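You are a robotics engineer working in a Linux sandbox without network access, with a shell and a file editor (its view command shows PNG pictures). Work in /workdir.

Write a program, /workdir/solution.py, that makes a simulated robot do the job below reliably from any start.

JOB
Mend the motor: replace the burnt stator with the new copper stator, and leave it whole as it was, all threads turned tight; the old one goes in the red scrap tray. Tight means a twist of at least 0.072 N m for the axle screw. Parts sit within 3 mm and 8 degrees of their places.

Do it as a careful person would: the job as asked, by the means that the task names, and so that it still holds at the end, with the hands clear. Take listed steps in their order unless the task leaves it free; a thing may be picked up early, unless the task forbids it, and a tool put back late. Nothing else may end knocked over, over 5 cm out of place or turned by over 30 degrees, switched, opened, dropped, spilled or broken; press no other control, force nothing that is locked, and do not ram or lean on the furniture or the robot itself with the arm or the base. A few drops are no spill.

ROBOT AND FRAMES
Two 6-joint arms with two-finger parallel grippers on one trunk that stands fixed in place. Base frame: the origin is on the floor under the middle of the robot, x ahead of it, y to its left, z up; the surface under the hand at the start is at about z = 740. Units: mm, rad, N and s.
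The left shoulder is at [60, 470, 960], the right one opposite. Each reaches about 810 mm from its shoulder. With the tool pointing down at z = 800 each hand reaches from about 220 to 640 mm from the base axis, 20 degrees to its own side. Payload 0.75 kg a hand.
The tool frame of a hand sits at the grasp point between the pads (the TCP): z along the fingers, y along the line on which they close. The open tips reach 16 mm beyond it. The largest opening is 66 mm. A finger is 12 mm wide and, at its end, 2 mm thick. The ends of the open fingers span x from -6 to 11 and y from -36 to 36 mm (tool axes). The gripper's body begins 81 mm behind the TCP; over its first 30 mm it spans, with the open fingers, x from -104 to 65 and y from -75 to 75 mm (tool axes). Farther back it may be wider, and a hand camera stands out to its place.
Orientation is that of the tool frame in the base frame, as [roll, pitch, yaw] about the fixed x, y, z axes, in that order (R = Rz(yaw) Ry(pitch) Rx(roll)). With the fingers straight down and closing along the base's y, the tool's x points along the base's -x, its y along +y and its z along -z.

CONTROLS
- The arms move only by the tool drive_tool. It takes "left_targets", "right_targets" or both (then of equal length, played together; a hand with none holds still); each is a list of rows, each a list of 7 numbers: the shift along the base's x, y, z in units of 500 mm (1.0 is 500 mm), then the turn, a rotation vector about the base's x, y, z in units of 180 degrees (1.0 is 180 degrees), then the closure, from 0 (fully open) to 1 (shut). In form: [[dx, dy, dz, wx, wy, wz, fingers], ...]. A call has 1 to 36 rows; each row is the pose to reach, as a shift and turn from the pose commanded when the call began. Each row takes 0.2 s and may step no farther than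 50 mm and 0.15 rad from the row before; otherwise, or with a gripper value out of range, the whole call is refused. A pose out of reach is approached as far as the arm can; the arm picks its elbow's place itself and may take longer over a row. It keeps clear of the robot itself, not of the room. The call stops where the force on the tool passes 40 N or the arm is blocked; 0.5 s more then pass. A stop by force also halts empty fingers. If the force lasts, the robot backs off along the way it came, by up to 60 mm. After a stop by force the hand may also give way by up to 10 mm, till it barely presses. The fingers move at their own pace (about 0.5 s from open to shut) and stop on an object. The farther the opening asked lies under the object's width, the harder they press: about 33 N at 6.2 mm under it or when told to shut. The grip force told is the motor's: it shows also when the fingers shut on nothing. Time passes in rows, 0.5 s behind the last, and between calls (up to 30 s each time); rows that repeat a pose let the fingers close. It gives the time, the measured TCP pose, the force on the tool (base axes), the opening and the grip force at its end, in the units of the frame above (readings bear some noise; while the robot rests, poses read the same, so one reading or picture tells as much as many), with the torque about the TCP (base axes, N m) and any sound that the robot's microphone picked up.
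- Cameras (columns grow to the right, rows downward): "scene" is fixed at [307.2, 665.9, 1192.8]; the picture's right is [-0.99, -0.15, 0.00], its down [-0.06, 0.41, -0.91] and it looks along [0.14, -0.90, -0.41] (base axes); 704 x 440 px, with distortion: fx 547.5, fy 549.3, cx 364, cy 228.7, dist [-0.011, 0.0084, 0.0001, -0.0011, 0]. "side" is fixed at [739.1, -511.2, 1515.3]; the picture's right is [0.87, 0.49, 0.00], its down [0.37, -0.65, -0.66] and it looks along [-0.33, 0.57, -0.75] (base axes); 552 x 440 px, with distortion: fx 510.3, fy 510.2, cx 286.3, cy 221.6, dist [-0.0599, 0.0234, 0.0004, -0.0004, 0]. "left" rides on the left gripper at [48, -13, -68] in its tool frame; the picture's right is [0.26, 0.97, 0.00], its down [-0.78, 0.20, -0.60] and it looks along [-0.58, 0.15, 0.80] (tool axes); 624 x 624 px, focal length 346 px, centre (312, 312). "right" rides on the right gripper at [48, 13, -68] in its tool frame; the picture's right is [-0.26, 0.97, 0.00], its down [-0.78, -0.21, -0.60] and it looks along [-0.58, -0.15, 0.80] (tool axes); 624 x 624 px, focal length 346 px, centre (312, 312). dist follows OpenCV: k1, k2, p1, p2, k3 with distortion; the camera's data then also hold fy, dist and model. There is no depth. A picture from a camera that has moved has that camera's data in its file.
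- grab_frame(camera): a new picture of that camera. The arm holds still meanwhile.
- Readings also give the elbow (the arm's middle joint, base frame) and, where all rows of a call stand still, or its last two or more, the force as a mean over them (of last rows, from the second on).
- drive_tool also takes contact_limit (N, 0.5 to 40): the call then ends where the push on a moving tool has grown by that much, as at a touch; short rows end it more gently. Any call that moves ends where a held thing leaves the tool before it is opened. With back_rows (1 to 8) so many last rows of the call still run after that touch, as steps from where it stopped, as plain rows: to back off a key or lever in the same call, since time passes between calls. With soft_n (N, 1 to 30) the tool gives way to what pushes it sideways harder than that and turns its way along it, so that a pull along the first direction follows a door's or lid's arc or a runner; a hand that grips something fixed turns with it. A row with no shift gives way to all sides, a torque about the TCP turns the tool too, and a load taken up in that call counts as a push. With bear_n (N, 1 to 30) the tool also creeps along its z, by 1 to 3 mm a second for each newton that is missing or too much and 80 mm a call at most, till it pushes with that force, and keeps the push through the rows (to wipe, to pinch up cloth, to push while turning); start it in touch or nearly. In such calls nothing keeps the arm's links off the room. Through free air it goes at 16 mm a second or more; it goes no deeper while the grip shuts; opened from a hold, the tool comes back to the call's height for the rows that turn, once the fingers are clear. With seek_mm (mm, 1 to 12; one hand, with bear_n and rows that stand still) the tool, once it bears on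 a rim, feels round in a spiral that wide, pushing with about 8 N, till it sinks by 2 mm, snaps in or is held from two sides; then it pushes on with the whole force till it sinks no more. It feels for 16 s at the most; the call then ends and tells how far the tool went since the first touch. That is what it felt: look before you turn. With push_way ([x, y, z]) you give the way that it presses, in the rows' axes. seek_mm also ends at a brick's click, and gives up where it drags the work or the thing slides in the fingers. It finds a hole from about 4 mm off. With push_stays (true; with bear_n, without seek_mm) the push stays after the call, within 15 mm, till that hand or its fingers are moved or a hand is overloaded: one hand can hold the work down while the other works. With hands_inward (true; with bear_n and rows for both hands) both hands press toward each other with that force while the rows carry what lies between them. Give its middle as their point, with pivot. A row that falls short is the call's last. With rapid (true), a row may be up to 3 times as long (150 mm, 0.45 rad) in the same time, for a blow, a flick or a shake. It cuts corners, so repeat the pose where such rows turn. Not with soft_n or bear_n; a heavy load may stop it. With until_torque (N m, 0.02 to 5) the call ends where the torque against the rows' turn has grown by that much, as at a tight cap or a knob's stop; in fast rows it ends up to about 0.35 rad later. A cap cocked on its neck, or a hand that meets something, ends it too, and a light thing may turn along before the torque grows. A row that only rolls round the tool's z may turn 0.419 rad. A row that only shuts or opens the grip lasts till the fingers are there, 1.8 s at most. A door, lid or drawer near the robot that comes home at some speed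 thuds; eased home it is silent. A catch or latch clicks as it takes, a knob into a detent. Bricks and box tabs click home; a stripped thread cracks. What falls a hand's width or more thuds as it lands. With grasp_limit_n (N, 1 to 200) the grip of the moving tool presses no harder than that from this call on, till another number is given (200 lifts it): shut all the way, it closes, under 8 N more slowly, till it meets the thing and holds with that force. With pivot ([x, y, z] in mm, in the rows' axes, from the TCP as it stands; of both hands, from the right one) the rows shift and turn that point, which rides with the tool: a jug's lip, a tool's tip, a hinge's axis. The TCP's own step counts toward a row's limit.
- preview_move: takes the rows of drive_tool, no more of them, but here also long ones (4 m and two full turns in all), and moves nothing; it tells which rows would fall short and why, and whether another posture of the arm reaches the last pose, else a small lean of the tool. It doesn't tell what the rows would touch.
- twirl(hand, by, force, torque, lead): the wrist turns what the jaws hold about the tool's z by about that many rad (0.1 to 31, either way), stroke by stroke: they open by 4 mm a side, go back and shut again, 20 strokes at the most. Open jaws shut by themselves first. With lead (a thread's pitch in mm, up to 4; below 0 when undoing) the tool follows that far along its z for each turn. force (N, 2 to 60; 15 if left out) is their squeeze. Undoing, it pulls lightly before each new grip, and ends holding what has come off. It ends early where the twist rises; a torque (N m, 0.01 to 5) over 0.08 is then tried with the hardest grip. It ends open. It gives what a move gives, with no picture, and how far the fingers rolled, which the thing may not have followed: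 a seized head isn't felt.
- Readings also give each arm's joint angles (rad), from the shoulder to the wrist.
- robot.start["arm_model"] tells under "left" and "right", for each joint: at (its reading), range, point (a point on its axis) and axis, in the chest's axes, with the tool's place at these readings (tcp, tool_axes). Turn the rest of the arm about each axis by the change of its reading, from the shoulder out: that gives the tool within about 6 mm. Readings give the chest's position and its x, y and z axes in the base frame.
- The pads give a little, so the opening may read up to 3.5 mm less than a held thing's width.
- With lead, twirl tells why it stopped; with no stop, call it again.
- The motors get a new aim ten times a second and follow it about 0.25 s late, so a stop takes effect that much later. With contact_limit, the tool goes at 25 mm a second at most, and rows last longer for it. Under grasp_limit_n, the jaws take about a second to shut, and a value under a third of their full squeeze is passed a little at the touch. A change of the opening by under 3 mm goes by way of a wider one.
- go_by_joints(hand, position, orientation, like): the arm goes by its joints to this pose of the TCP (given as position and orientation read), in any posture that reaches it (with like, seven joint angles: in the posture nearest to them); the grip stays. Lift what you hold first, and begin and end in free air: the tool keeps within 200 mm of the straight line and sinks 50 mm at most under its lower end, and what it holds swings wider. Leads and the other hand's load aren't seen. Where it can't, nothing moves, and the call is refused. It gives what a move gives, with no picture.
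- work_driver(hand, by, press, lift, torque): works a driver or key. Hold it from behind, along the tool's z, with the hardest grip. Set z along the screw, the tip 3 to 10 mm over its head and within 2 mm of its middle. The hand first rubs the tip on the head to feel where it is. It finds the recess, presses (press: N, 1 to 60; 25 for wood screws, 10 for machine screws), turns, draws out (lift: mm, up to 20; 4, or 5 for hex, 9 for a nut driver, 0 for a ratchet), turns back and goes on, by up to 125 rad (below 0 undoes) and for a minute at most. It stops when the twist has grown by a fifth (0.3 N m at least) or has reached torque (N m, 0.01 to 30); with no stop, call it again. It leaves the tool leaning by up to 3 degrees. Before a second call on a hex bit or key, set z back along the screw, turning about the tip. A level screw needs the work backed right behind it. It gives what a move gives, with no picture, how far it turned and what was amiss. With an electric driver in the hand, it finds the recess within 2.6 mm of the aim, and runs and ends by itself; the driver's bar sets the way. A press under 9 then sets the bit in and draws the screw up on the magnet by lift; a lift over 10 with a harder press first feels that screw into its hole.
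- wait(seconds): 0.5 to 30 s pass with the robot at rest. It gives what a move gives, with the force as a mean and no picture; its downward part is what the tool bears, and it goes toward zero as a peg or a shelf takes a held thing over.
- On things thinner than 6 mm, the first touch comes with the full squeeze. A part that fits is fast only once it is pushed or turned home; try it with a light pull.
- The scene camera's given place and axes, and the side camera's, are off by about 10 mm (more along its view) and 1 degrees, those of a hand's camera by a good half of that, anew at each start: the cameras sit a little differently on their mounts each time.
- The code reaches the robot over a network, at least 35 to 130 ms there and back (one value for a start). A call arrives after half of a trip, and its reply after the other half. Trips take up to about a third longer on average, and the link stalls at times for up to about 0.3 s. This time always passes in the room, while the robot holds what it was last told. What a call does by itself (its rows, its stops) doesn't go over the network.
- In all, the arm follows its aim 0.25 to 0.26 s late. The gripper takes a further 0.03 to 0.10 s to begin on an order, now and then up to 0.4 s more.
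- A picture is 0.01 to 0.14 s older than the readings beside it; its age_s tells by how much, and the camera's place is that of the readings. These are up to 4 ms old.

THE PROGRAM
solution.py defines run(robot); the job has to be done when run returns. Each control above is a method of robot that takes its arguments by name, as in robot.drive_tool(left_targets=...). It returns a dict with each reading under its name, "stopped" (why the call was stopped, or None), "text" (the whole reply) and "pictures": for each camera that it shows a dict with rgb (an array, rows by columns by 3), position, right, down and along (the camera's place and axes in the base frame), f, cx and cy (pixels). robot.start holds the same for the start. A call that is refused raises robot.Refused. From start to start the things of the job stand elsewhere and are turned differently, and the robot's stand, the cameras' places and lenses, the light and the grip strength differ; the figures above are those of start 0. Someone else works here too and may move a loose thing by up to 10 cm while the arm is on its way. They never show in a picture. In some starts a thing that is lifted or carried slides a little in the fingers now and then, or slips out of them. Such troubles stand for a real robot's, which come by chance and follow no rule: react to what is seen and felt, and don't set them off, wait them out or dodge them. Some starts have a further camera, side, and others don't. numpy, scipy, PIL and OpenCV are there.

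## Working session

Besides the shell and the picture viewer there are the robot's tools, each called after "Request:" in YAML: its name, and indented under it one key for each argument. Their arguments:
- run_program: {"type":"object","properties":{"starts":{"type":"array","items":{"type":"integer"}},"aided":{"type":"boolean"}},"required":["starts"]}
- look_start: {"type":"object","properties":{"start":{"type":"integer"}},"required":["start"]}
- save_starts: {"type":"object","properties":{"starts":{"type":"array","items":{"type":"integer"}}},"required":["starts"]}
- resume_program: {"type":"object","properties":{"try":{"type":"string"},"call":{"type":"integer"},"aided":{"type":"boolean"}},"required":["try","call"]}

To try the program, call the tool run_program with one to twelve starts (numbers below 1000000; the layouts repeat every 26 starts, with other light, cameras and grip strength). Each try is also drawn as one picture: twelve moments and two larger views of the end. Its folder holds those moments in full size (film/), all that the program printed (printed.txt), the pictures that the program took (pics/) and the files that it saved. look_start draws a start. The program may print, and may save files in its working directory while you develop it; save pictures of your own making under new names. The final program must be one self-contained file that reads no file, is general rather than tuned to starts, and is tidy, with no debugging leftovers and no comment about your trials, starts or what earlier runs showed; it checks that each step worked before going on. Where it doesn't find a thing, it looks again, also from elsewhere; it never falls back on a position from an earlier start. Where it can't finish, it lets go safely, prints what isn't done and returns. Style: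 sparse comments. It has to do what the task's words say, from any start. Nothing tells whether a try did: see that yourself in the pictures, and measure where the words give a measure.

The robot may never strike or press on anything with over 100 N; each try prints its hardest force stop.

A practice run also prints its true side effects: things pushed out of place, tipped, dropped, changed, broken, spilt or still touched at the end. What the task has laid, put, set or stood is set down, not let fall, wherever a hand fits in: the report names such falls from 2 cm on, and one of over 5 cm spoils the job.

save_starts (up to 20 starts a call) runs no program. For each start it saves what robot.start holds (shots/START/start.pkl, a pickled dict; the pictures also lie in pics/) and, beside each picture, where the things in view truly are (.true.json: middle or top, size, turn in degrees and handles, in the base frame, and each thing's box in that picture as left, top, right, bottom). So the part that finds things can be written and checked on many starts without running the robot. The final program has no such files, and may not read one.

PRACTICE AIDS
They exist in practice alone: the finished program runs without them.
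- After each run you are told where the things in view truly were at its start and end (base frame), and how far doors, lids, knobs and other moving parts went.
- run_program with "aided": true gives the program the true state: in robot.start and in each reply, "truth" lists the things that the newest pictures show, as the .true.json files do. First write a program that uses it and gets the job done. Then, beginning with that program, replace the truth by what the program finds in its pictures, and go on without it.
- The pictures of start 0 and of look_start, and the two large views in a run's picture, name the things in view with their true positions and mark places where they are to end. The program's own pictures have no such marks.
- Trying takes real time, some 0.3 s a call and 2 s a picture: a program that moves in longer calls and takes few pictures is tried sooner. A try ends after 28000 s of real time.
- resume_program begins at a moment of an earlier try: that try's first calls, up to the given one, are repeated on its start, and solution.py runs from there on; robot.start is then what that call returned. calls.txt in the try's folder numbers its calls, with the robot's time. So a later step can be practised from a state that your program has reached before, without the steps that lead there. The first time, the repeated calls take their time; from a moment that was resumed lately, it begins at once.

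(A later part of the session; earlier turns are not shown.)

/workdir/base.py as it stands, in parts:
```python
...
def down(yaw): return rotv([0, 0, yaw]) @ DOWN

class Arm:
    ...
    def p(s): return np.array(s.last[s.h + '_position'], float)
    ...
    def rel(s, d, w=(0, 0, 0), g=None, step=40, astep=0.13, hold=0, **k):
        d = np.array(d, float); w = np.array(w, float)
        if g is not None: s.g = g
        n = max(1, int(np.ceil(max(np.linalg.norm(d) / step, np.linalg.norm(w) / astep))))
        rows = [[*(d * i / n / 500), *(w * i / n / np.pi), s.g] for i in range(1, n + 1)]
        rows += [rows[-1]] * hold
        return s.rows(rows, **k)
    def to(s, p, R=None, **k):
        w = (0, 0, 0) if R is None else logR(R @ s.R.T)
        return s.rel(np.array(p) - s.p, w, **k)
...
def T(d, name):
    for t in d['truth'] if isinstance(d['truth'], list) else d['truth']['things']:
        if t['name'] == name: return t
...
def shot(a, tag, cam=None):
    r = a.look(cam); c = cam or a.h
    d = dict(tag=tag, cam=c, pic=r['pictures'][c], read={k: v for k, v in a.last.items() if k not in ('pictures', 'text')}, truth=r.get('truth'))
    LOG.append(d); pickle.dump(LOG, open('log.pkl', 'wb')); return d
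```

View /workdir/m.png

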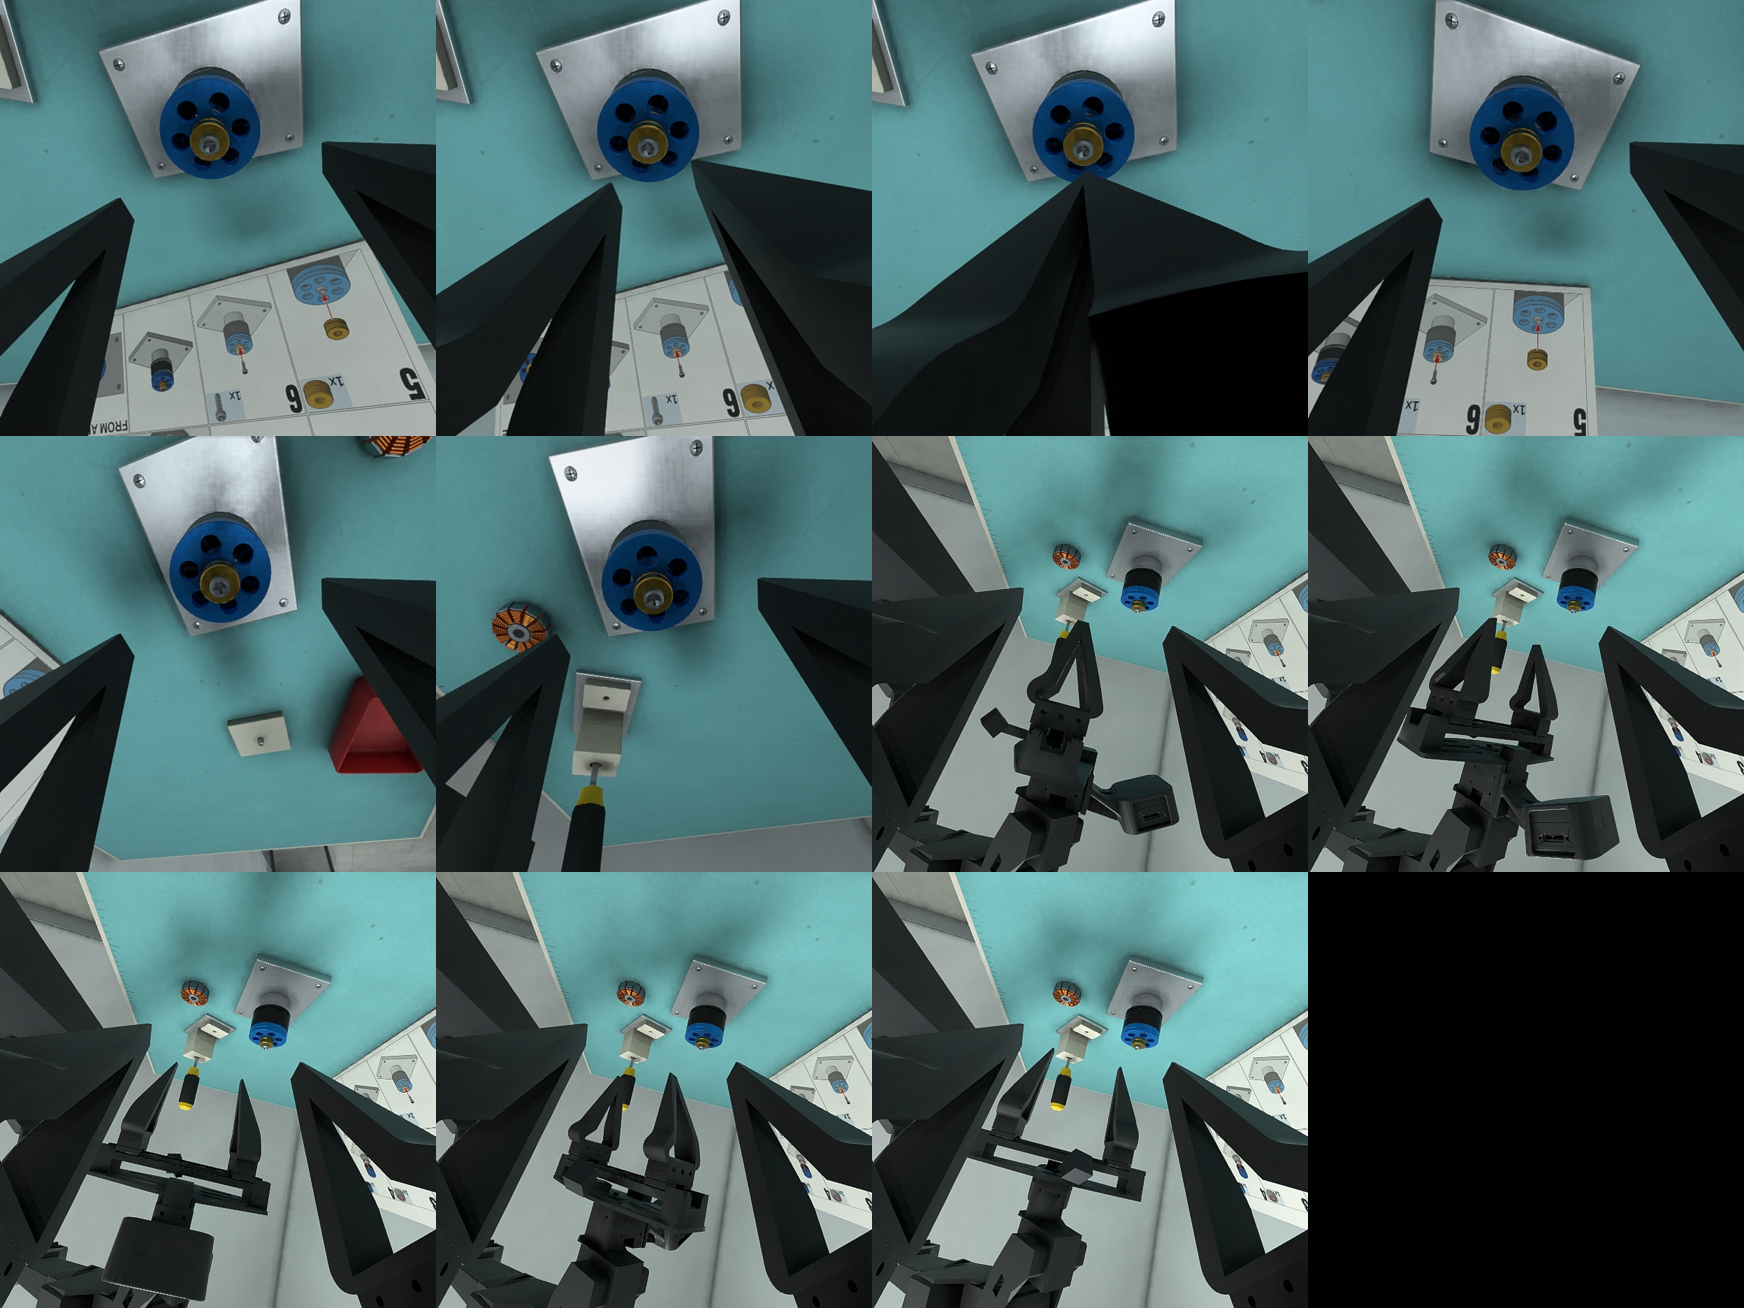

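```bash
cd /workdir; python3 - <<'E'
import pickle,numpy as np,cv2
from PIL import Image
L=pickle.load(open('runs/004_start1/log.pkl','rb'))
def enh(im): return (255*(im/255.)**0.5).astype(np.uint8)
W=Image.new('RGB',(1650,1100))
W.paste(Image.fromarray(enh(L[1]['pic']['rgb'])).crop((100,150,600,480)).resize((1000,660),Image.BICUBIC),(0,0))
W.paste(Image.fromarray(enh(L[0]['pic']['rgb'])).crop((130,0,450,275)).resize((640,550),Image.BICUBIC),(1000,0))
W.paste(Image.fromarray(enh(L[0]['pic']['rgb'])).crop((135,60,195,120)).resize((440,440),Image.BICUBIC),(0,660))
W.paste(Image.fromarray(enh(L[0]['pic']['rgb'])).crop((390,170,450,230)).resize((440,440),Image.BICUBIC),(450,660))
W.paste(Image.fromarray(enh(L[13]['pic']['rgb'])).crop((220,250,340,420)).rotate(180).resize((388,550),Image.BICUBIC),(900,550))
W.paste(Image.fromarray(enh(L[15]['pic']['rgb'])).crop((170,250,280,420)).rotate(180).resize((356,550),Image.BICUBIC),(1290,550))
W.save('m.png')
E
```

```text
(no output)
```

View /workdir/m.png

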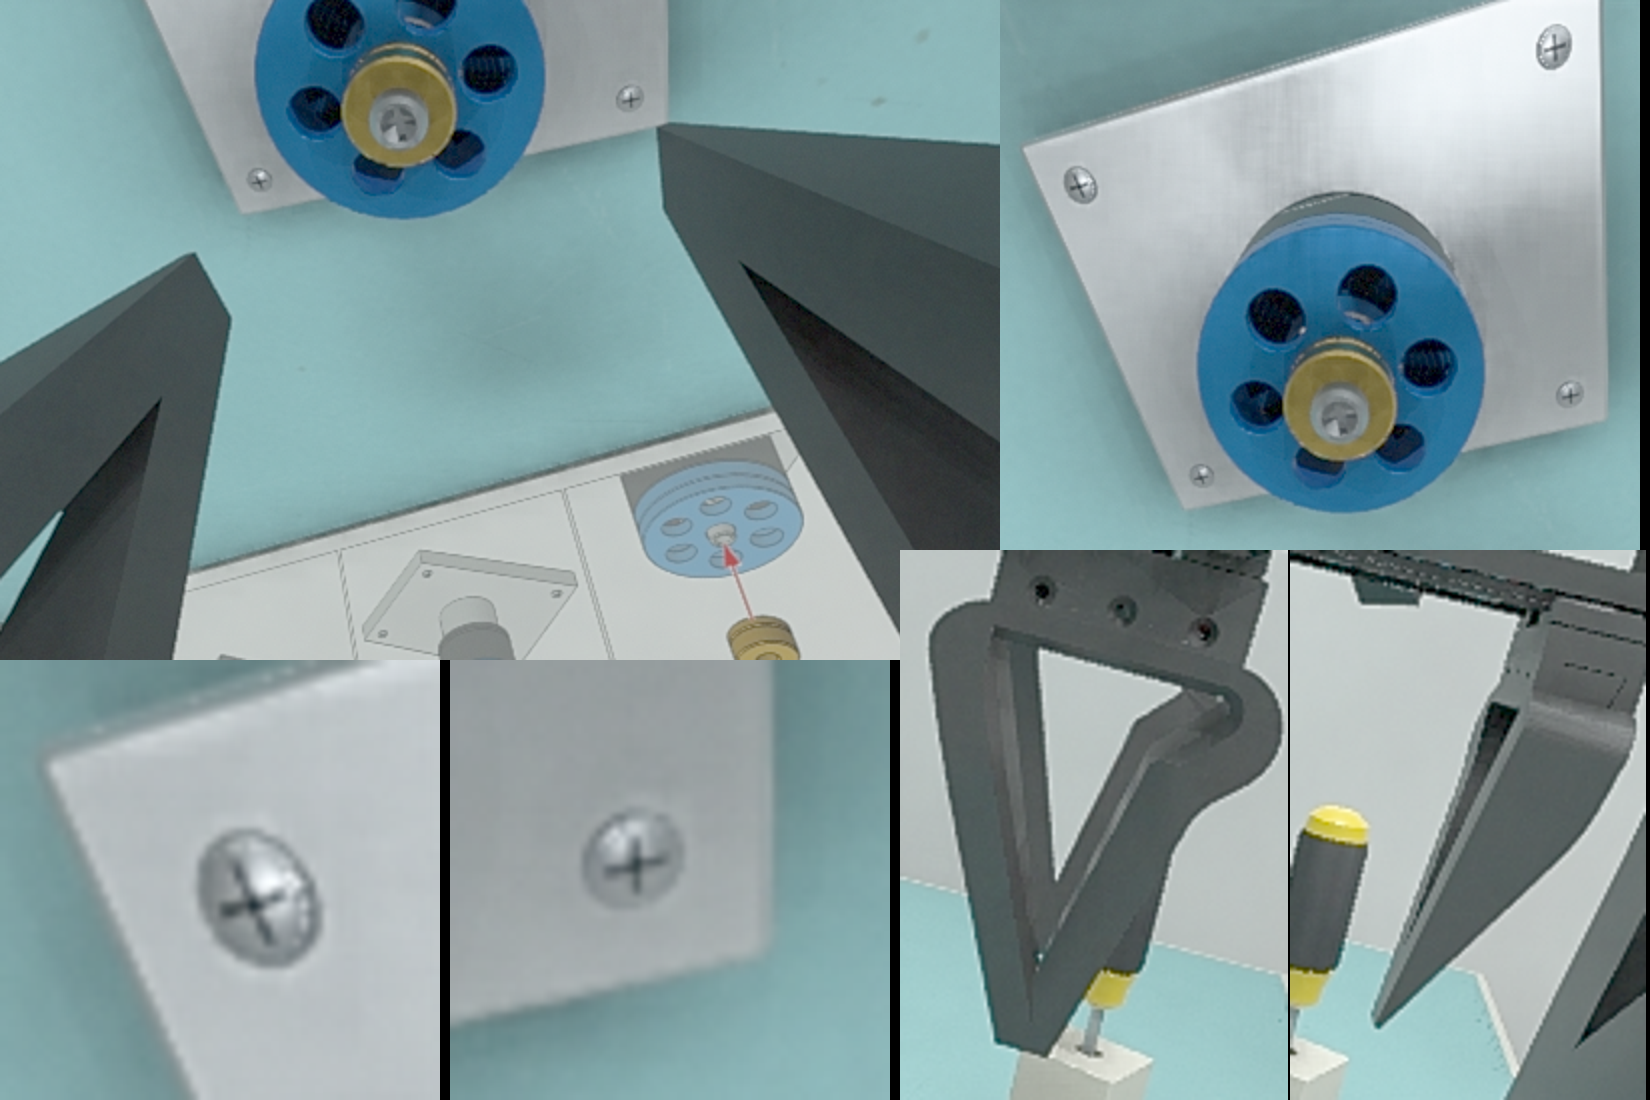

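```bash
mkdir -p /workdir/dev; cd /workdir; cat > dev/g1.py <<'E'
import pickle,numpy as np,cv2
from scipy.spatial.transform import Rotation as Rot
from scipy.optimize import least_squares
from scipy.ndimage import map_coordinates, gaussian_filter1d
L=pickle.load(open('runs/004_start1/log.pkl','rb'))
f=345.6;c=311.5
def camR(p): return np.stack([p['right'],p['down'],p['along']],1)
def proj(P): return P[...,:2]/P[...,2:]*f+c
# finger silhouette lines from gray threshold
def line_pts(img,a,b,r=5,n=40):
    g=img.astype(float).mean(2); a=np.array(a,float);b=np.array(b,float)
    t=(b-a)/np.linalg.norm(b-a); nn=np.array([-t[1],t[0]])
    P=a+np.linspace(.1,.9,n)[:,None]*(b-a); s=np.arange(-r,r+.01,.25)
    Q=P[:,None]+s[None,:,None]*nn
    v=map_coordinates(g,[Q[...,1],Q[...,0]],order=1)
    d=np.abs(gaussian_filter1d(v,3,axis=1,order=1)); k=d[:,1:-1].argmax(1)+1; i=np.arange(n)
    o=s[k]+.25*.5*(d[i,k-1]-d[i,k+1])/(d[i,k-1]-2*d[i,k]+d[i,k+1])
    return P+o[:,None]*nn
for d in L[:6]:
    im=d['pic']['rgb']; g=cv2.GaussianBlur(im.max(2),(0,0),1)
    m=(g<48).astype(np.uint8); m=cv2.morphologyEx(m,cv2.MORPH_OPEN,np.ones((3,3)))
    cs,_=cv2.findContours(m,cv2.RETR_EXTERNAL,cv2.CHAIN_APPROX_NONE)
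    print(d['tag'],d['read']['right_gripper_width'])
    for k in sorted(cs,key=cv2.contourArea)[::-1][:2]:
        print('   ',cv2.approxPolyDP(k,1.5,True)[:,0].tolist()[:24])
E
python3 dev/g1.py
```

```text
g0.0 66.1
    [[172, 285], [166, 286], [0, 379], [0, 507], [105, 400], [108, 401], [23, 552], [0, 597], [0, 623], [124, 623], [126, 620], [129, 597], [190, 319], [189, 312]]
    [[462, 205], [463, 248], [623, 498], [623, 208]]
g0.2 53.0
    [[197, 278], [182, 284], [0, 390], [0, 550], [128, 405], [131, 406], [48, 564], [33, 598], [25, 623], [160, 623], [214, 312]]
    [[429, 214], [432, 253], [585, 528], [583, 531], [576, 532], [574, 537], [583, 557], [588, 560], [597, 559], [600, 564], [597, 568], [589, 569], [590, 573], [608, 572], [623, 595], [623, 225], [437, 212]]
g0.4 39.9
    [[223, 271], [215, 273], [0, 404], [0, 599], [22, 585], [151, 416], [152, 420], [79, 569], [69, 594], [61, 623], [197, 623], [238, 302]]
    [[399, 222], [398, 227], [403, 259], [577, 623], [623, 623], [623, 245], [453, 227], [417, 221]]
g0.6 26.1
    [[251, 263], [244, 265], [0, 423], [0, 485], [10, 491], [0, 495], [0, 623], [27, 623], [87, 577], [123, 519], [127, 516], [131, 518], [129, 514], [130, 508], [164, 455], [166, 456], [164, 464], [143, 509], [138, 515], [137, 523], [125, 547], [107, 599], [101, 623], [240, 623]]
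    [[369, 229], [366, 231], [368, 240], [376, 251], [379, 268], [386, 284], [389, 299], [392, 302], [392, 308], [396, 310], [405, 330], [405, 345], [409, 356], [415, 357], [416, 367], [421, 369], [425, 385], [430, 390], [430, 400], [436, 404], [447, 430], [447, 443], [451, 443], [455, 449]]
g0.8 12.9
    [[277, 256], [267, 260], [0, 446], [0, 477], [4, 479], [27, 479], [30, 483], [25, 487], [23, 494], [17, 495], [15, 500], [9, 500], [8, 504], [3, 505], [3, 509], [0, 508], [0, 623], [94, 623], [148, 573], [152, 576], [147, 590], [141, 623], [280, 623], [290, 288]]
    [[338, 238], [339, 247], [356, 281], [357, 292], [367, 313], [370, 325], [377, 337], [378, 343], [384, 349], [384, 355], [399, 381], [403, 398], [409, 406], [414, 423], [418, 427], [421, 442], [425, 448], [425, 452], [422, 451], [365, 322], [363, 324], [465, 623], [623, 623], [623, 311]]
g1.0 0.0
    [[0, 507], [0, 623], [330, 623], [331, 578], [335, 582], [342, 623], [623, 623], [623, 376], [584, 384], [571, 383], [562, 373], [590, 361], [590, 359], [563, 352], [500, 323], [310, 247], [305, 247], [97, 406], [56, 440], [28, 459], [28, 461], [46, 462], [49, 465], [108, 467]]
    [[262, 152], [256, 159], [257, 168], [268, 177], [279, 175], [284, 168], [280, 156], [272, 151]]
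```

```bash
cd /workdir; cat > dev/core0.py <<'E'
import pickle,numpy as np,cv2
from scipy.spatial.transform import Rotation as Rot
from scipy.optimize import least_squares
from scipy.ndimage import map_coordinates, gaussian_filter1d
np.set_printoptions(precision=2,suppress=True,linewidth=160)
f=345.6;c=311.5
def camR(p): return np.stack([p['right'],p['down'],p['along']],1)
def orth(R): u,_,v=np.linalg.svd(R); return u@v
def rotv(v): return Rot.from_rotvec(v).as_matrix()
def logR(R): return Rot.from_matrix(R).as_rotvec()
def rpy(o): return Rot.from_euler('xyz', o).as_matrix()
def proj(P): return P[...,:2]/P[...,2:]*f+c
def search(img,p,n,r,sig=0.8):
    s=np.arange(-r-3,r+3.01,.5)
    Q=(p[:,None]+s[None,:,None]*n[:,None]).astype(np.float32)
    v=cv2.remap(img,Q[...,0],Q[...,1],cv2.INTER_LINEAR,borderMode=cv2.BORDER_REPLICATE)
    d=gaussian_filter1d(v,sig*2,axis=1,order=1)*2
    d=np.sqrt((d**2).sum(2)) if d.ndim==3 else np.abs(d)
    k=d[:,6:-6].argmax(1)+6;i=np.arange(len(p))
    den=np.minimum(d[i,k-1]-2*d[i,k]+d[i,k+1],-1e-6)
    o=s[k]+np.clip(.25*(d[i,k-1]-d[i,k+1])/den,-.5,.5)
    return o,d[i,k]
E
cat > dev/g2.py <<'E'
from core0 import *
L=pickle.load(open('runs/004_start1/log.pkl','rb'))
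# rough 2D polylines: outer point, A, B, inner point
G={0:([(0,379),(170,283),(191,315),(124,623)],[(623,208),(461,203),(462,248),(623,498)]),
   1:([(0,390),(195,276),(215,308),(160,623)],[(623,225),(429,211),(432,253),(585,528)]),
   2:([(0,404),(221,269),(239,302),(197,623)],[(623,245),(397,220),(403,259),(577,623)]),
   3:([(0,423),(249,262),(264,296),(240,623)],[(623,272),(366,229),(374,267),(516,623)])}
out={}
for k,polys in G.items():
    im=L[k]['pic']['rgb'].astype(np.float32)
    for j,P in enumerate(polys):
        P=np.array(P,float); ls=[]
        for a,b,(t0,t1) in ((P[1],P[0],(.04,.6)),(P[1],P[2],(.15,.85)),(P[2],P[3],(.03,.6))):
            p=a+np.linspace(t0,t1,40)[:,None]*(b-a); t=(b-a)/np.linalg.norm(b-a); n=np.tile([-t[1],t[0]],(40,1))
            o,s=search(im,p,n,5); q=p+o[:,None]*n
            vx,vy,x0,y0=cv2.fitLine(q.astype(np.float32),cv2.DIST_HUBER,0,.01,.01).ravel()
            l=np.array([-vy,vx,vy*x0-vx*y0]); e=q@l[:2]+l[2]; ls.append((l,q[np.abs(e)<.7]))
            print(k,j,'rms %.2f'%np.median(np.abs(e)),end=' ')
        A=np.cross(ls[0][0],ls[1][0]);B=np.cross(ls[1][0],ls[2][0]);print(A[:2]/A[2],B[:2]/B[2])
        out[k,j]=[x[1] for x in ls]
p=L[0]['pic'];r=L[0]['read'];Rt=rpy(r['right_orientation']);R0=orth(Rt.T@camR(p));t0=Rt.T@(p['position']-r['right_position'])
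print(R0,t0)
def pts(x,j):
    A=x[0:3];B=x[3:6];C=np.r_[x[6:8],-10];D=np.r_[x[8:10],-10]
    return [(A,C),(A,B),(B,D)]
def res(x):
    R=rotv([x[20],0,x[21]])@R0; o=[]
    for (k,j),Q in out.items():
        w=66*(1-.2*k)/2*(1 if j else -1)
        for (a,b),q in zip(pts(x[10*j:10*j+10],j),Q):
            u,v=proj((np.array([a,b])+[0,w,0]-t0)@R); t=(v-u)/np.linalg.norm(v-u)
            o.append((q-u)@[-t[1],t[0]])
    return np.concatenate(o)
x0=np.r_[6,0,16,-6,0,16,18,-3,-6,0,6,0,16,-6,0,16,18,3,-6,0,0,0.]
s=least_squares(res,x0);print(s.x[:10],s.x[10:20],np.degrees(s.x[20:]),np.std(s.fun))
E
PYTHONPATH=dev python3 dev/g2.py
```

```text
Traceback (most recent call last):
  File "/workdir/dev/g2.py", line 1, in <module>
    from core0 import *
  File "/workdir/dev/core0.py", line 1, in <module>
    import pickle,numpy as np,cv2
ModuleNotFoundError: No module named 'cv2'
```

```bash
cd /workdir; python3 dev/g2.py
```

```text
0 0 rms 0.05 0 0 rms 0.05 0 0 rms 0.07 [171.29 280.93] [191.99 314.58]
0 1 rms 0.09 0 1 rms 0.06 0 1 rms 0.08 [459.55 201.74] [461.08 247.22]
1 0 rms 0.04 1 0 rms 0.05 1 0 rms 0.09 [196.25 274.06] [215.65 308.74]
1 1 rms 0.08 1 1 rms 0.07 1 1 rms 0.04 [427.32 210.12] [431.05 254.34]
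2 0 rms 0.05 2 0 rms 0.03 2 0 rms 0.08 [222.03 266.86] [239.85 302.65]
2 1 rms 0.10 2 1 rms 0.05 2 1 rms 0.05 [395.84 218.28] [402.15 262.12]
3 0 rms 0.04 3 0 rms 0.05 3 0 rms 0.10 [250.45 259.06] [266.61 296.22]
3 1 rms 0.08 3 1 rms 0.04 3 1 rms 0.09 [362.96 226.57] [371.67 269.83]
[[-0.26 -0.78 -0.58]
 [ 0.97 -0.21 -0.15]
 [ 0.   -0.6   0.8 ]] [ 47.61  12.47 -67.79]
[14.16  6.77  5.08  3.93  7.29  4.53 16.68 -2.65 -1.39  5.12] [17.06  6.9   0.09  6.77  7.03 -0.39 19.12 10.87  3.38  7.57] [-3.56 -0.52] 0.5417194919396818
```

```bash
cd /workdir; python3 - <<'E'
s=open('dev/g2.py').read()
s=s[:s.index('def pts')]+'''
def pts(x):
    A=np.r_[x[0],x[1],x[2]];B=np.r_[x[3],x[4],x[5]];C=np.r_[x[6:8],-10];D=np.r_[x[8:10],-10];E=np.r_[x[10:12],x[2]]
    return [(E,C),(A,B),(B,D)]
def res(x):
    R=rotv([x[12],0,x[13]])@R0; o=[]
    for (k,j),Q in out.items():
        sg=(1 if j else -1); w=(L[k]['read']['right_gripper_width']+x[15+k])/2
        for (a,b),q in zip(pts(x),Q):
            u,v=proj(((np.array([a,b])+[0,w,0])*[1,sg,1]-t0-[0,x[14],0])@R); t=(v-u)/np.linalg.norm(v-u)
            o.append((q-u)@[-t[1],t[0]])
    return np.concatenate(o+[x[15:19]*3,[x[0]-x[10]]])
x0=np.r_[6,0,16,-6,0,16,18,3,-6,0,6,0,0,0,0,0,0,0,0.]
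s=least_squares(res,x0);print(pts(s.x),np.degrees(s.x[12:14]),s.x[14:],np.std(s.fun))
'''
open('dev/g2.py','w').write(s)
E
python3 dev/g2.py | tail -1
```

```text
[(array([15.27,  2.01,  2.2 ]), array([ 17.78,   7.36, -10.  ])), (array([15.27, -0.  ,  2.2 ]), array([ 5.57, -0.13,  1.83])), (array([ 5.57, -0.13,  1.83]), array([  1.32,   1.08, -10.  ]))] [-0.28  1.38] [-2.08 -0.07  0.04  0.11 -0.09] 0.13081136114991934
```

```bash
cd /workdir; cat > dev/g3.py <<'E'
from core0 import *
FING=np.array([[[15.27,2.01,2.2],[17.78,7.36,-10]],[[15.27,0,2.2],[5.57,-.13,1.83]],[[5.57,-.13,1.83],[1.32,1.08,-10]]])+[-10.4,0,14]
def samples(w):
    P=[];T=[]
    for sg in (-1,1):
        for i,(a,b) in enumerate(FING):
            t=np.linspace(.15,.85,8) if i==1 else np.linspace(.1,1.8,24)
            P.append((a+t[:,None]*(b-a)+[0,w/2,0])*[1,sg,1]);T.append(np.tile((b-a)*[1,sg,1]*sg*(1 if i else -1),(len(t),1)))
    return np.vstack(P),np.vstack(T)
def pn(P,T,R,t):
    p=proj((P-t)@R);d=proj((P+.01*T-t)@R)-p;d/=np.linalg.norm(d,axis=-1,keepdims=True)
    return p,np.stack([-d[...,1],d[...,0]],-1)
def fit(rgb,w,R0,t0):
    g=rgb.max(2).astype(np.float32);P,T=samples(w)
    lg=cv2.GaussianBlur(np.log(g+10),(0,0),2)
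    a=np.arange(-10,10.1,1.5);G=np.stack(np.meshgrid(a,a,np.arange(-24,25,2.)),-1).reshape(-1,3)@R0.T+t0
    p,n=pn(P[None,::2],T[None,::2],R0,G[:,None])
    sm=lambda q:cv2.remap(lg,q[...,0].astype(np.float32),q[...,1].astype(np.float32),cv2.INTER_LINEAR,borderMode=cv2.BORDER_REPLICATE)
    sc=np.clip(sm(p+5*n)-sm(p-5*n),-1,1).mean(1);t=G[sc.argmax()];R=R0
    for r in (8,4,2,2):
        p,n=pn(P,T,R,t);o,s=search(g,p,n,r);ok=(p>5).all(1)&(p<618).all(1)&(s>3);q=p+o[:,None]*n
        fn=lambda x:np.r_[((proj((P-t-x[3:])@(rotv(x[:3])@R))-q)*n).sum(1)[ok],logR(rotv(x[:3])@R@R0.T)*5]
        z=least_squares(fn,np.zeros(6),loss='soft_l1',f_scale=.3);R=rotv(z.x[:3])@R;t=t+z.x[3:]
    return R,t,np.median(np.abs(z.fun)),sc.max(),ok.sum()
if __name__=='__main__':
  for h in ('right','left'):
    o=[]
    for s in range(26):
        d=pickle.load(open(f'shots/{s}/start.pkl','rb'));p=d['pictures'][h]
        Rt=rpy(d[h+'_orientation']);R0=orth(Rt.T@camR(p));t0=Rt.T@(p['position']-d[h+'_position'])
        R,t,e,sc,n=fit(p['rgb'],66,R0,t0);o.append(np.r_[np.degrees(logR(R@R0.T)),t-t0,(t-t0)@R0,e,sc,n])
    o=np.array(o);print(o if h=='right' else '');print(np.median(o,0),o.std(0))
E
python3 dev/g3.py
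```

```text
[[  0.02  -0.28   0.09  -1.89   6.61   5.47   6.87  -3.16   4.47   0.07   0.99 112.  ]
 [ -0.18   0.07   1.48 -10.35  -1.93  13.84   0.77   0.16  17.37   0.06   0.84 112.  ]
 [ -0.01   0.04  -0.25   8.96  -2.33 -10.12  -4.56  -0.44 -12.93   0.13   0.93 112.  ]
 [  0.03  -0.44  -0.92  -6.92   1.66  -0.74   3.39   5.47   3.14   0.06   0.97 112.  ]
 [ -0.22  -0.05   0.25 -14.     0.04   3.65   3.65   8.67  10.98   0.09   0.98 112.  ]
 [  0.52  -0.5    0.14   0.14  -4.62   1.16  -4.5    0.16   1.56   0.08   1.   112.  ]
 [  0.95  -0.33  -0.02  -4.19   4.07   0.56   5.01   2.07   2.25   0.06   0.97 112.  ]
 [  0.17  -0.52   0.08   6.58   3.48  -2.88   1.68  -4.1   -6.64   0.07   1.   112.  ]
 [ -0.35   0.31   0.19  -6.03   2.17   0.32   3.63   4.05   3.42   0.06   0.93 112.  ]
 [ -0.3   -0.95  -0.06  -0.51   1.97  -5.81   2.03   3.45  -4.67   0.09   0.93 112.  ]
 [  0.51  -0.88   0.55  -2.91  -4.13  -3.62  -3.26   5.25  -0.6    0.07   0.98 112.  ]
 [ -0.02  -0.2    0.49 -10.7   -3.42  -1.18  -0.58   9.7    5.75   0.06   0.95 112.  ]
 [  0.33  -0.12   0.13  -4.01  -6.67   7.78  -5.44  -0.16   9.57   0.06   1.   112.  ]
 [ -0.09  -0.38   0.05  -2.17   3.75   9.41   4.18  -4.69   8.23   0.1    0.94 112.  ]
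 [  0.11  -0.48   0.15  -8.11  -2.2   -4.26  -0.07   9.28   1.59   0.07   0.99 112.  ]
 [ -0.4    0.01   0.39  -4.23   1.22  -0.44   2.27   3.29   1.9    0.07   1.   112.  ]
 [  0.02  -0.36   0.17   0.89   0.99  -1.42   0.72  -0.04  -1.81   0.08   1.   112.  ]
 [  0.16  -0.33  -0.15   0.44  -2.5   -3.32  -2.54   2.16  -2.53   0.07   1.   112.  ]
 [ -0.14  -0.13   0.05   1.71   0.95 -12.16   0.47   5.73 -10.89   0.07   0.93 111.  ]
 [  0.17  -0.05   0.48   3.5   -1.81   0.26  -2.64  -2.49  -1.54   0.1    0.98 112.  ]
 [  0.17   0.17   0.21   3.43   2.1   -0.46   1.15  -2.81  -2.67   0.09   1.   112.  ]
 [  0.43  -0.13   0.1   -4.36   1.04   0.55   2.12   2.84   2.79   0.07   0.97 112.  ]
 [ -0.39  -0.12  -0.   -11.53  -0.8    1.71   2.18   8.09   8.15   0.06   0.92 112.  ]
 [  0.71  -0.94  -0.26  -7.49   2.47   3.47   4.29   3.24   6.73   0.06   1.   112.  ]
 [  0.47  -0.48   0.56   0.77   1.3    1.93   1.06  -2.02   0.91   0.07   1.   112.  ]
 [ -0.24  -0.55  -0.39  -1.29   4.76   5.87   4.92  -3.48   4.73   0.1    0.88 112.  ]]
[  0.03  -0.3    0.12  -2.54   1.01   0.29   1.42   2.11   2.07   0.07   0.98 112.  ] [0.34 0.32 0.41 5.5  3.12 5.46 3.18 4.21 6.48 0.02 0.04 0.19]

[ -0.08  -0.2   -0.3   -2.72   0.15   2.84  -1.04   1.37   3.56   0.06   0.99 112.  ] [0.32 0.36 0.29 3.07 3.25 4.96 3.31 3.38 4.72 0.01 0.01 0.19]
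```

```bash
cd /workdir; cat > e3.py <<'E'
def run(robot):
    a = Arm(robot, 'right'); l = Arm(robot, 'left')
    m = np.array(T(robot.start, 'rotor bell')['centre']); m[2] = 0
    a.to(m + [0, 0, 960], down(0)); shot(a, 'hi')
    a.to(m + [0, 0, 870], down(0)); a.rel([0, 0, 0], hold=2); shot(a, 'r0')
    for i, w in enumerate((0.7, 0.7, -0.7, -0.7, -0.7, -0.7, 0.7, 0.7)):
        a.rel([0, 0, 0], [0, 0, w], hold=1); shot(a, 'r%d' % (i + 1))
    rng = np.random.default_rng(0)
    for i in range(14):
        d = rng.uniform(-1, 1, 3) * [50, 60, 30] + [-10, 0, 900]
        a.to(m + d, rotv(rng.uniform(-1, 1, 3) * [.15, .15, .5])@ down(0)); shot(a, 'p%d' % i)
    a.to(m + [0, 0, 870], down(0))
    for i, d in enumerate(([20, 0, 0], [-20, 0, 0], [-20, 0, 0], [20, 0, 0], [0, 20, 0], [0, -20, 0], [0, -20, 0], [0, 20, 0], [0, 0, 20], [0, 0, -20], [0, 0, -20], [0, 0, 20])):
        a.rel(d); shot(a, 'b%d' % i)
E
cat base.py e3.py > solution.py
```

```text
(no output)
```

Request:
run_program:
  starts: [1,4,21]
  aided: true

```text
start 1: the program ran to its end; ended at 53 s after 74 calls; force stops 0; side effects: none; picture: runs/005_start1/film.png
truly, at the start (base frame, mm): copper stator middle [356.0, -189.0, 749.0], turned 160.0 degrees; ball bearing middle [465.0, -150.0, 798.0], turned -90.0 degrees; rotor bell middle [465.0, -150.0, 792.0], turned -90.0 degrees; brass cup washer middle [465.0, -150.0, 812.0], turned -90.0 degrees; axle screw middle [465.0, -150.0, 811.0], turned -90.0 degrees; burnt stator middle [465.0, -150.0, 784.0], turned -90.0 degrees; scrap top [340.0, 75.0, 744.0], turned -105.0 degrees; yellow screwdriver middle [381.0, -322.0, 824.0], turned -113.0 degrees; red scrap tray middle [340.0, 75.0, 756.0], turned -105.0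 degrees; screwdriver holder middle [389.0, -303.0, 768.0], turned -113.0 degrees; stator holder middle [480.0, 65.0, 749.0], turned -90.0 degrees; motor leaflet middle [764.0, -214.0, 873.0], turned -79.0 degrees
truly, at the end (base frame, mm): copper stator middle [356.0, -189.0, 749.0], turned 160.0 degrees; ball bearing middle [465.0, -150.0, 798.0], turned -90.0 degrees; rotor bell middle [465.0, -150.0, 792.0], turned -90.0 degrees; brass cup washer middle [465.0, -150.0, 812.0], turned -90.0 degrees; axle screw middle [465.0, -150.0, 811.0], turned -90.0 degrees; burnt stator middle [465.0, -150.0, 784.0], turned -90.0 degrees; scrap top [340.0, 75.0, 744.0], turned -105.0 degrees; yellow screwdriver middle [381.0, -322.0, 824.0], turned -113.0 degrees; screwdriver holder middle [389.0, -303.0, 768.0], turned -113.0 degrees; red scrap tray middle [340.0, 75.0, 756.0], turned -105.0 degrees; stator holder middle [480.0, 65.0, 749.0], turned -90.0 degrees; motor leaflet middle [764.0, -214.0, 873.0], turned -79.0 degrees

start 4: the program ran to its end; ended at 58 s after 74 calls; force stops 0; side effects: none; picture: runs/005_start4/film.png
truly, at the start (base frame, mm): copper stator middle [389.0, -235.0, 749.0], turned -105.0 degrees; rotor bell middle [515.0, -200.0, 792.0], turned -90.0 degrees; brass cup washer middle [515.0, -200.0, 812.0], turned -90.0 degrees; scrap top [396.0, 90.0, 744.0], turned -111.0 degrees; yellow screwdriver middle [495.0, -416.0, 824.0], turned -123.0 degrees; screwdriver holder middle [506.0, -399.0, 768.0], turned -123.0 degrees; red scrap tray middle [396.0, 90.0, 756.0], turned -111.0 degrees; stator holder middle [530.0, 15.0, 749.0], turned -90.0 degrees; motor leaflet middle [760.0, -281.0, 873.0],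 turned -74.0 degrees
truly, at the end (base frame, mm): copper stator middle [389.0, -235.0, 749.0], turned -105.0 degrees; ball bearing middle [515.0, -200.0, 798.0], turned -90.0 degrees; rotor bell middle [515.0, -200.0, 792.0], turned -90.0 degrees; brass cup washer middle [515.0, -200.0, 812.0], turned -90.0 degrees; axle screw middle [515.0, -200.0, 811.0], turned -90.0 degrees; burnt stator middle [515.0, -200.0, 784.0], turned -90.0 degrees; scrap top [396.0, 90.0, 744.0], turned -111.0 degrees; yellow screwdriver middle [495.0, -416.0, 824.0], turned -123.0 degrees; screwdriver holder middle [506.0, -399.0, 768.0], turned -123.0 degrees; stator holder middle [530.0, 15.0, 749.0], turned -90.0 degrees; motor leaflet middle [760.0, -281.0, 873.0], turned -74.0 degrees; red scrap tray middle [396.0, 90.0, 756.0], turned -111.0 degrees

start 21: the program ran to its end; ended at 56 s after 74 calls; force stops 0; side effects: none; picture: runs/005_start21/film.png
truly, at the start (base frame, mm): copper stator middle [519.0, -136.0, 749.0], turned 5.0 degrees; ball bearing middle [415.0, -50.0, 798.0], turned -90.0 degrees; rotor bell middle [415.0, -50.0, 792.0], turned -90.0 degrees; brass cup washer middle [415.0, -50.0, 812.0], turned -90.0 degrees; axle screw middle [415.0, -50.0, 811.0], turned -90.0 degrees; burnt stator middle [415.0, -50.0, 784.0], turned -90.0 degrees; scrap top [318.0, 127.0, 744.0], turned -94.0 degrees; yellow screwdriver middle [410.0, -349.0, 824.0], turned -120.0 degrees; red scrap tray middle [318.0, 127.0, 756.0], turned -94.0 degrees; stator holder middle [430.0, 165.0, 749.0], turned -90.0 degrees; screwdriver holder middle [420.0, -331.0, 768.0], turned -120.0 degrees; motor leaflet middle [708.0, 43.0, 873.0], turned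 -76.0 degrees
truly, at the end (base frame, mm): copper stator middle [519.0, -136.0, 749.0], turned 5.0 degrees; ball bearing middle [415.0, -50.0, 798.0], turned -90.0 degrees; rotor bell middle [415.0, -50.0, 792.0], turned -90.0 degrees; brass cup washer middle [415.0, -50.0, 812.0], turned -90.0 degrees; axle screw middle [415.0, -50.0, 811.0], turned -90.0 degrees; burnt stator middle [415.0, -50.0, 784.0], turned -90.0 degrees; scrap top [318.0, 127.0, 744.0], turned -94.0 degrees; red scrap tray middle [318.0, 127.0, 756.0], turned -94.0 degrees; stator holder middle [430.0, 165.0, 749.0], turned -90.0 degrees; yellow screwdriver middle [410.0, -349.0, 824.0], turned -120.0 degrees; motor leaflet middle [708.0, 43.0, 873.0], turned -76.0 degrees; screwdriver holder middle [420.0, -331.0, 768.0], turned -120.0 degrees
```

```bash
ls /workdir/runs
```

```text
003_start1
004_start1
005_start1
005_start21
005_start4
```

```bash
cd /workdir; cat > dev/g4.py <<'E'
from core0 import *
import g3,sys
def chroma(rgb):
    x=rgb.astype(np.float32)+4; return np.log(x[...,1]/x[...,0]),np.log(x[...,2]/x[...,1])
def circ(r,z,a): 
    return np.stack([r*np.cos(a),r*np.sin(a),z+0*a],1),np.stack([-np.sin(a),np.cos(a),0*a],1)
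def rect(a,b,z,n=30):
    C=np.array([[a,-b,z],[a,b,z],[-a,b,z],[-a,-b,z]]);t=np.linspace(.04,.96,n)[:,None]
    return np.vstack([C[i]+t*(C[(i+1)%4]-C[i]) for i in range(4)]),np.vstack([np.tile(C[(i+1)%4]-C[i],(n,1))/100 for i in range(4)])
def hidden(P,C,r,z0,z1):
    lo=np.maximum(z0,P[:,2]);D=(C-P)/(C[2]-P[:,2:]);a=P[:,:2]+D[:,:2]*(lo-P[:,2])[:,None];d=D[:,:2]*(z1-lo)[:,None]
    t=np.clip(-(a*d).sum(1)/((d*d).sum(1)+1e-9),0,1);return (lo<z1)&(np.linalg.norm(a+t[:,None]*d,axis=1)<r)
def model(g):
    P,T=rect(g[0],g[1],0);a=np.linspace(0,2*np.pi,72,endpoint=False)
    P2,T2=circ(g[2],g[3],a);P3,T3=circ(g[4],g[5],a[::2])
    return np.vstack([P,P2,P3]),np.vstack([T,T2,T3]),np.r_[[0]*120,[1]*72,[2]*36]
G0=np.array([45,55,24.3,57.5,8.4,66.5])
def fit(rgb,R,t,g=G0):
    img=rgb.astype(np.float32);gr,bg=chroma(rgb)
    m=((bg>.3)&(gr>.6)&(rgb[...,2]>40)).astype(np.uint8);m=cv2.morphologyEx(m,cv2.MORPH_OPEN,np.ones((3,3)))
    cs,_=cv2.findContours(m,cv2.RETR_EXTERNAL,cv2.CHAIN_APPROX_NONE);k=cv2.convexHull(max(cs,key=cv2.contourArea));M=cv2.moments(k)
    u=np.array([(M['m10']/M['m00']-c)/f,(M['m01']/M['m00']-c)/f,1]);u/=np.linalg.norm(u);v=(np.array([0,0,57])-t)@R;v/=np.linalg.norm(v)
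    R=R@rotv(np.cross(u,v));R0=R
    P,T,id=model(g);dark=cv2.dilate((cv2.medianBlur(rgb.max(2),7)<45).astype(np.uint8),np.ones((9,9)))
    for r in (16,12,8,5,3,2,2):
        p,n=g3.pn(P,T,R,t);o,s=search(cv2.GaussianBlur(gr*100,(0,0),1) if r>5 else img,p,n,r);q=p+o[:,None]*n
        pi=np.clip(p,0,623).astype(int)
        ok=(p>8).all(1)&(p<615).all(1)&(s>2)&~((id==0)&(hidden(P,t,26.5,20,58)|(dark[pi[:,1],pi[:,0]]>0)))
        ok&=~((id==1)&hidden(P,t,9.5,58,67))
        N=np.stack([T[:,1],-T[:,0]],1);N/=np.linalg.norm(N,axis=1,keepdims=True);face=(N*(t-P)[:,:2]).sum(1)
        ok&=(face<0)|(r>5)
        if r>5: ok&=id<2
        fn=lambda x:((proj((P-t-x[3:])@(rotv(x[:3])@R))-q)*n).sum(1)[ok]
        z=least_squares(fn,np.zeros(6),loss='cauchy',f_scale=r/6);R=rotv(z.x[:3])@R;t=t+z.x[3:]
    return R,t,q,n,ok,np.median(np.abs(z.fun))
if __name__=='__main__':
  out=[]
  for s in (1,4,21):
    L=pickle.load(open(f'runs/005_start{s}/log.pkl','rb'))
    m=np.array([x for x in L[0]['truth'] if x['name']=='rotor bell'][0]['centre']);m[2]=750
    for d in L:
        p=d['pic'];R,t,q,n,ok,e=fit(p['rgb'],orth(camR(p)),p['position']-m)
        out.append(dict(s=s,tag=d['tag'],R=R,t=t,q=q,n=n,ok=ok,e=e,read=d['read'],m=m,R0=orth(camR(p)),t0=p['position']-m))
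  print(np.array([o['e'] for o in out]))
  out=[o for o in out if o['e']<1]
  pickle.dump(out,open('dev/g4.pkl','wb'))
  use=out[::2]
  def res(x):
    P,T,id=model(np.r_[x[0],55,x[1:5]]);o=[]
    for i,d in enumerate(use):
        y=x[6+6*i:12+6*i];X=(P-d['t']-y[3:])@(rotv(y[:3])@d['R']);o.append(((X[:,:2]/X[:,2:]*x[5]+c-d['q'])*d['n']).sum(1)[d['ok']])
    return np.concatenate(o)
  z=least_squares(res,np.r_[45,G0[2:],f,np.zeros(6*len(use))],loss='cauchy',f_scale=.3,x_scale='jac',max_nfev=30);print(z.x[:6],np.median(np.abs(z.fun)))
E
time python3 dev/g4.py
```

```text
[0.28 0.31 0.42 0.34 0.4  0.33 0.27 0.47 0.28 0.41 0.31 0.18 0.4  0.34 0.19 0.39 0.13 0.48 0.94 0.27 0.43 0.28 0.39 0.18 0.29 0.28 0.32 0.27 0.31 0.23 0.44
 0.27 0.26 0.2  0.31 0.25 0.2  0.36 0.36 0.38 0.4  0.27 0.32 0.4  0.46 0.4  0.29 0.32 0.41 0.4  0.26 0.32 0.13 0.4  0.1  0.43 0.4  0.19 0.23 0.19 0.35 0.36
 0.55 0.44 0.35 0.42 0.27 0.4  0.35 0.45 0.51 0.42 0.24 0.32 0.4  0.39 0.35 0.31 0.3  0.26 0.4  0.32 0.38 0.19 0.25 0.33 0.38 0.33 0.1  0.22 0.1  0.34 0.29
 0.3  0.51 0.19 0.34 0.27 0.22 0.27 0.38 0.31 0.33 0.28 0.26 0.26 0.3  0.29]
[ 44.46  24.33  57.23   8.99  65.63 349.66] 0.3011161306642175
real	1m19.181s
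user	1m30.032s
sys	0m1.148s
```

```bash
cd /workdir; cat > dev/g5.py <<'E'
from core0 import *
from g4 import *
from scipy.sparse import lil_matrix
out=pickle.load(open('dev/g4.pkl','rb'))
def ba(use,free,x0):
    poses=[(d['R'],d['t']) for d in use];x=x0.copy()
    def r1(x,R,t,d):
        P,T,id=model(np.r_[x[0],x[8],x[1:5]]);X=(P-t)@R;u=X[:,:2]/X[:,2:];u=u*(1+x[6]*(u**2).sum(1,keepdims=True))
        return ((u*x[5]+c+[0,x[7]]-d['q'])*d['n']).sum(1)[d['ok']]
    for it in range(8):
        H=np.zeros((len(free),)*2);b=np.zeros(len(free));K=[];E=[]
        for (R,t),d in zip(poses,use):
            e=r1(x,R,t,d);w=1/(1+(e/.4)**2);E.append(e)
            A=np.stack([(r1(x+1e-4*np.eye(len(x))[j],R,t,d)-e)/1e-4 for j in free],1)
            B=np.stack([(r1(x,rotv(1e-5*v[:3])@R,t+1e-5*v[3:],d)-e)/1e-5 for v in np.eye(6)],1)
            BB=np.linalg.inv(B.T@(B*w[:,None]));AB=A.T@(B*w[:,None]);H+=A.T@(A*w[:,None])-AB@BB@AB.T;b+=A.T@(w*e)-AB@BB@(B.T@(w*e));K.append((BB,AB,B.T@(w*e)))
        dx=-np.linalg.solve(H,b);x[free]+=dx
        for i,(BB,AB,be) in enumerate(K):
            y=-BB@(be+AB.T@dx);poses[i]=(rotv(y[:3])@poses[i][0],poses[i][1]+y[3:])
    return x,poses,E
x0=np.r_[45,G0[2:],f,0,0,55.]
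for s in (1,4,21):
    use=[o for o in out if o['s']==s]
    for free in ([0,1,2,3,4],[0,1,2,3,4,5],[0,1,2,3,4,5,6]):
        x,poses,E=ba(use,free,x0);print(s,x,np.median(np.abs(np.concatenate(E))))
    if s==4:
        id=model(G0)[2]
        for i in (1,3): print(E[i])
E
time python3 dev/g5.py
```

```text
1 [ 44.63  24.57  55.8    8.69  65.01 345.6    0.     0.    55.  ] 0.340817818044943
1 [ 44.67  24.65  55.59   8.72  64.78 347.38   0.     0.    55.  ] 0.3380291008612753
1 [ 44.65  24.77  55.4    8.77  64.64 350.4    0.01   0.    55.  ] 0.3313781207301033
4 [ 44.6   24.11  58.86   8.56  67.8  345.6    0.     0.    55.  ] 0.34917411415840666
4 [ 44.67  24.31  58.27   8.65  67.15 350.62   0.     0.    55.  ] 0.3543774209193801
4 [ 44.56  24.66  57.99   8.79  67.08 361.48   0.02   0.    55.  ] 0.3290263157538054
[-0.07  0.04  0.11  0.23  0.18  1.19  1.16  1.13 -3.9  -3.94 -3.97 -4.01 -2.5  -2.97 -1.31 -1.56  0.77 -0.18  0.24 -0.33 -0.31 -0.37 -0.55 -0.44 -0.39 -0.85
 -0.44 -0.27 -0.6  -0.76  0.56  0.32  0.36  0.31  0.34  0.32  0.31  0.25  0.15  0.02 -0.1  -0.15 -0.23 -0.29 -0.34  0.37  0.09 -0.23  0.05 -0.18 -0.43  0.25
 -0.05 -0.08 -0.15 -0.24  0.2  -0.18  0.16  0.14  0.11  0.    0.12  0.1   0.21 -0.03 -0.04  0.06  0.07 -0.04  0.07 -0.    0.55  0.52 -2.48 -0.38 -0.94  1.99
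 -0.32 -2.51 -1.35 -2.47 -1.2   1.21 -0.52  0.73  2.64 -1.17  2.37  0.36  0.42  0.86  0.78  0.99  0.63  0.72  0.91  0.72  0.39  0.49  0.45  0.4  -0.01 -0.27
 -0.45 -0.54 -0.5  -0.8  -0.54  0.06  0.14  0.25  0.03  0.26  0.22 -0.22  0.12 -0.18 -0.15 -0.3  -0.32 -0.4  -0.49 -0.24 -0.36 -0.34 -0.36 -0.55 -0.18 -0.52
 -0.12 -0.19  0.    0.19  0.04  0.01  0.35  0.45  0.57  0.56 -1.32 -1.54 -1.81 -1.74 -0.52 -0.98 -1.49  0.63  0.86  0.61  0.72  0.59  0.96  0.48  0.32 -0.01
 -0.28 -0.43 -0.66 -0.8 ]
[ 0.14  0.43  0.39  0.66  0.13  0.2   0.26  0.17  0.08 -0.13 -0.26 -0.15 -0.28 -0.17 -0.16 -0.22  0.01 -0.13 -0.04 -0.07  0.11  2.69  1.93  2.49  3.43  1.14
  2.48 -0.43  0.32  1.42 -1.17  2.1  -0.7   0.15 -0.63 -0.43 -0.34 -0.23 -0.24 -0.1  -0.08  0.12  0.36  0.25  0.84  0.66  1.14  1.02  0.9   0.77  0.65  0.52
  0.4   0.27  0.15  0.02 -0.1  -0.88 -1.37 -1.25 -1.   -0.87 -0.75 -0.62 -0.45 -0.17 -0.1   0.19  0.2   0.48  0.65  0.84  1.06  0.56  0.59  0.53  0.48  0.13
  0.24 -0.01 -0.22 -0.2   0.02 -0.53 -0.3  -0.23 -0.5  -0.36 -0.24 -0.53 -0.33 -0.22 -0.39 -0.22 -0.12 -0.29 -0.12 -0.2  -0.   -0.04  0.1   0.01  0.15  0.15
 -0.    0.07  0.05 -0.    0.23 -0.19 -0.11 -0.43 -0.67 -0.25 -0.01  0.08  0.11  0.21  0.29  0.59  0.77  0.47 -1.24 -0.96 -0.79 -0.61 -0.29  0.39  0.6   0.54
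  0.32  0.28  0.14  0.22  0.17  0.16  0.08 -0.1  -0.53  0.1  -1.89 -1.28]
21 [ 44.5   24.64  55.47   8.69  64.5  345.6    0.     0.    55.  ] 0.29315504479552623
21 [ 44.46  24.52  55.82   8.63  64.91 342.42   0.     0.    55.  ] 0.29105650952211704
21 [ 44.47  24.88  55.15   8.77  64.31 351.51   0.02   0.    55.  ] 0.29470202407562585
real	0m20.769s
user	0m20.460s
sys	0m0.180s
```

```bash
cd /workdir; cat > dev/v1.py <<'E'
from core0 import *
from g4 import *
out=pickle.load(open('dev/g4.pkl','rb'))
ims=[]
for s,i in ((4,1),(21,12)):
    L=pickle.load(open(f'runs/005_start{s}/log.pkl','rb'));d=[o for o in out if o['s']==s][i]
    im=(255*(L[i]['pic']['rgb']/255.)**.6).astype(np.uint8);q=d['q'][d['ok']];x0,y0=np.maximum(q.min(0)-8,0).astype(int)
    S=3;im=cv2.resize(im[y0:y0+300,x0:x0+310],None,fx=S,fy=S,interpolation=cv2.INTER_CUBIC)
    P,T,id=model(G0);p=proj((P-d['t'])@d['R'])
    for u in p[d['ok']]: cv2.circle(im,tuple(np.round((u-[x0,y0]+.5)*S-.5).astype(int)),1,(255,0,0),-1)
    ims.append(im)
cv2.imwrite('m.png',np.hstack(ims)[...,::-1])
E
python3 dev/v1.py
```

```text
(no output)
```

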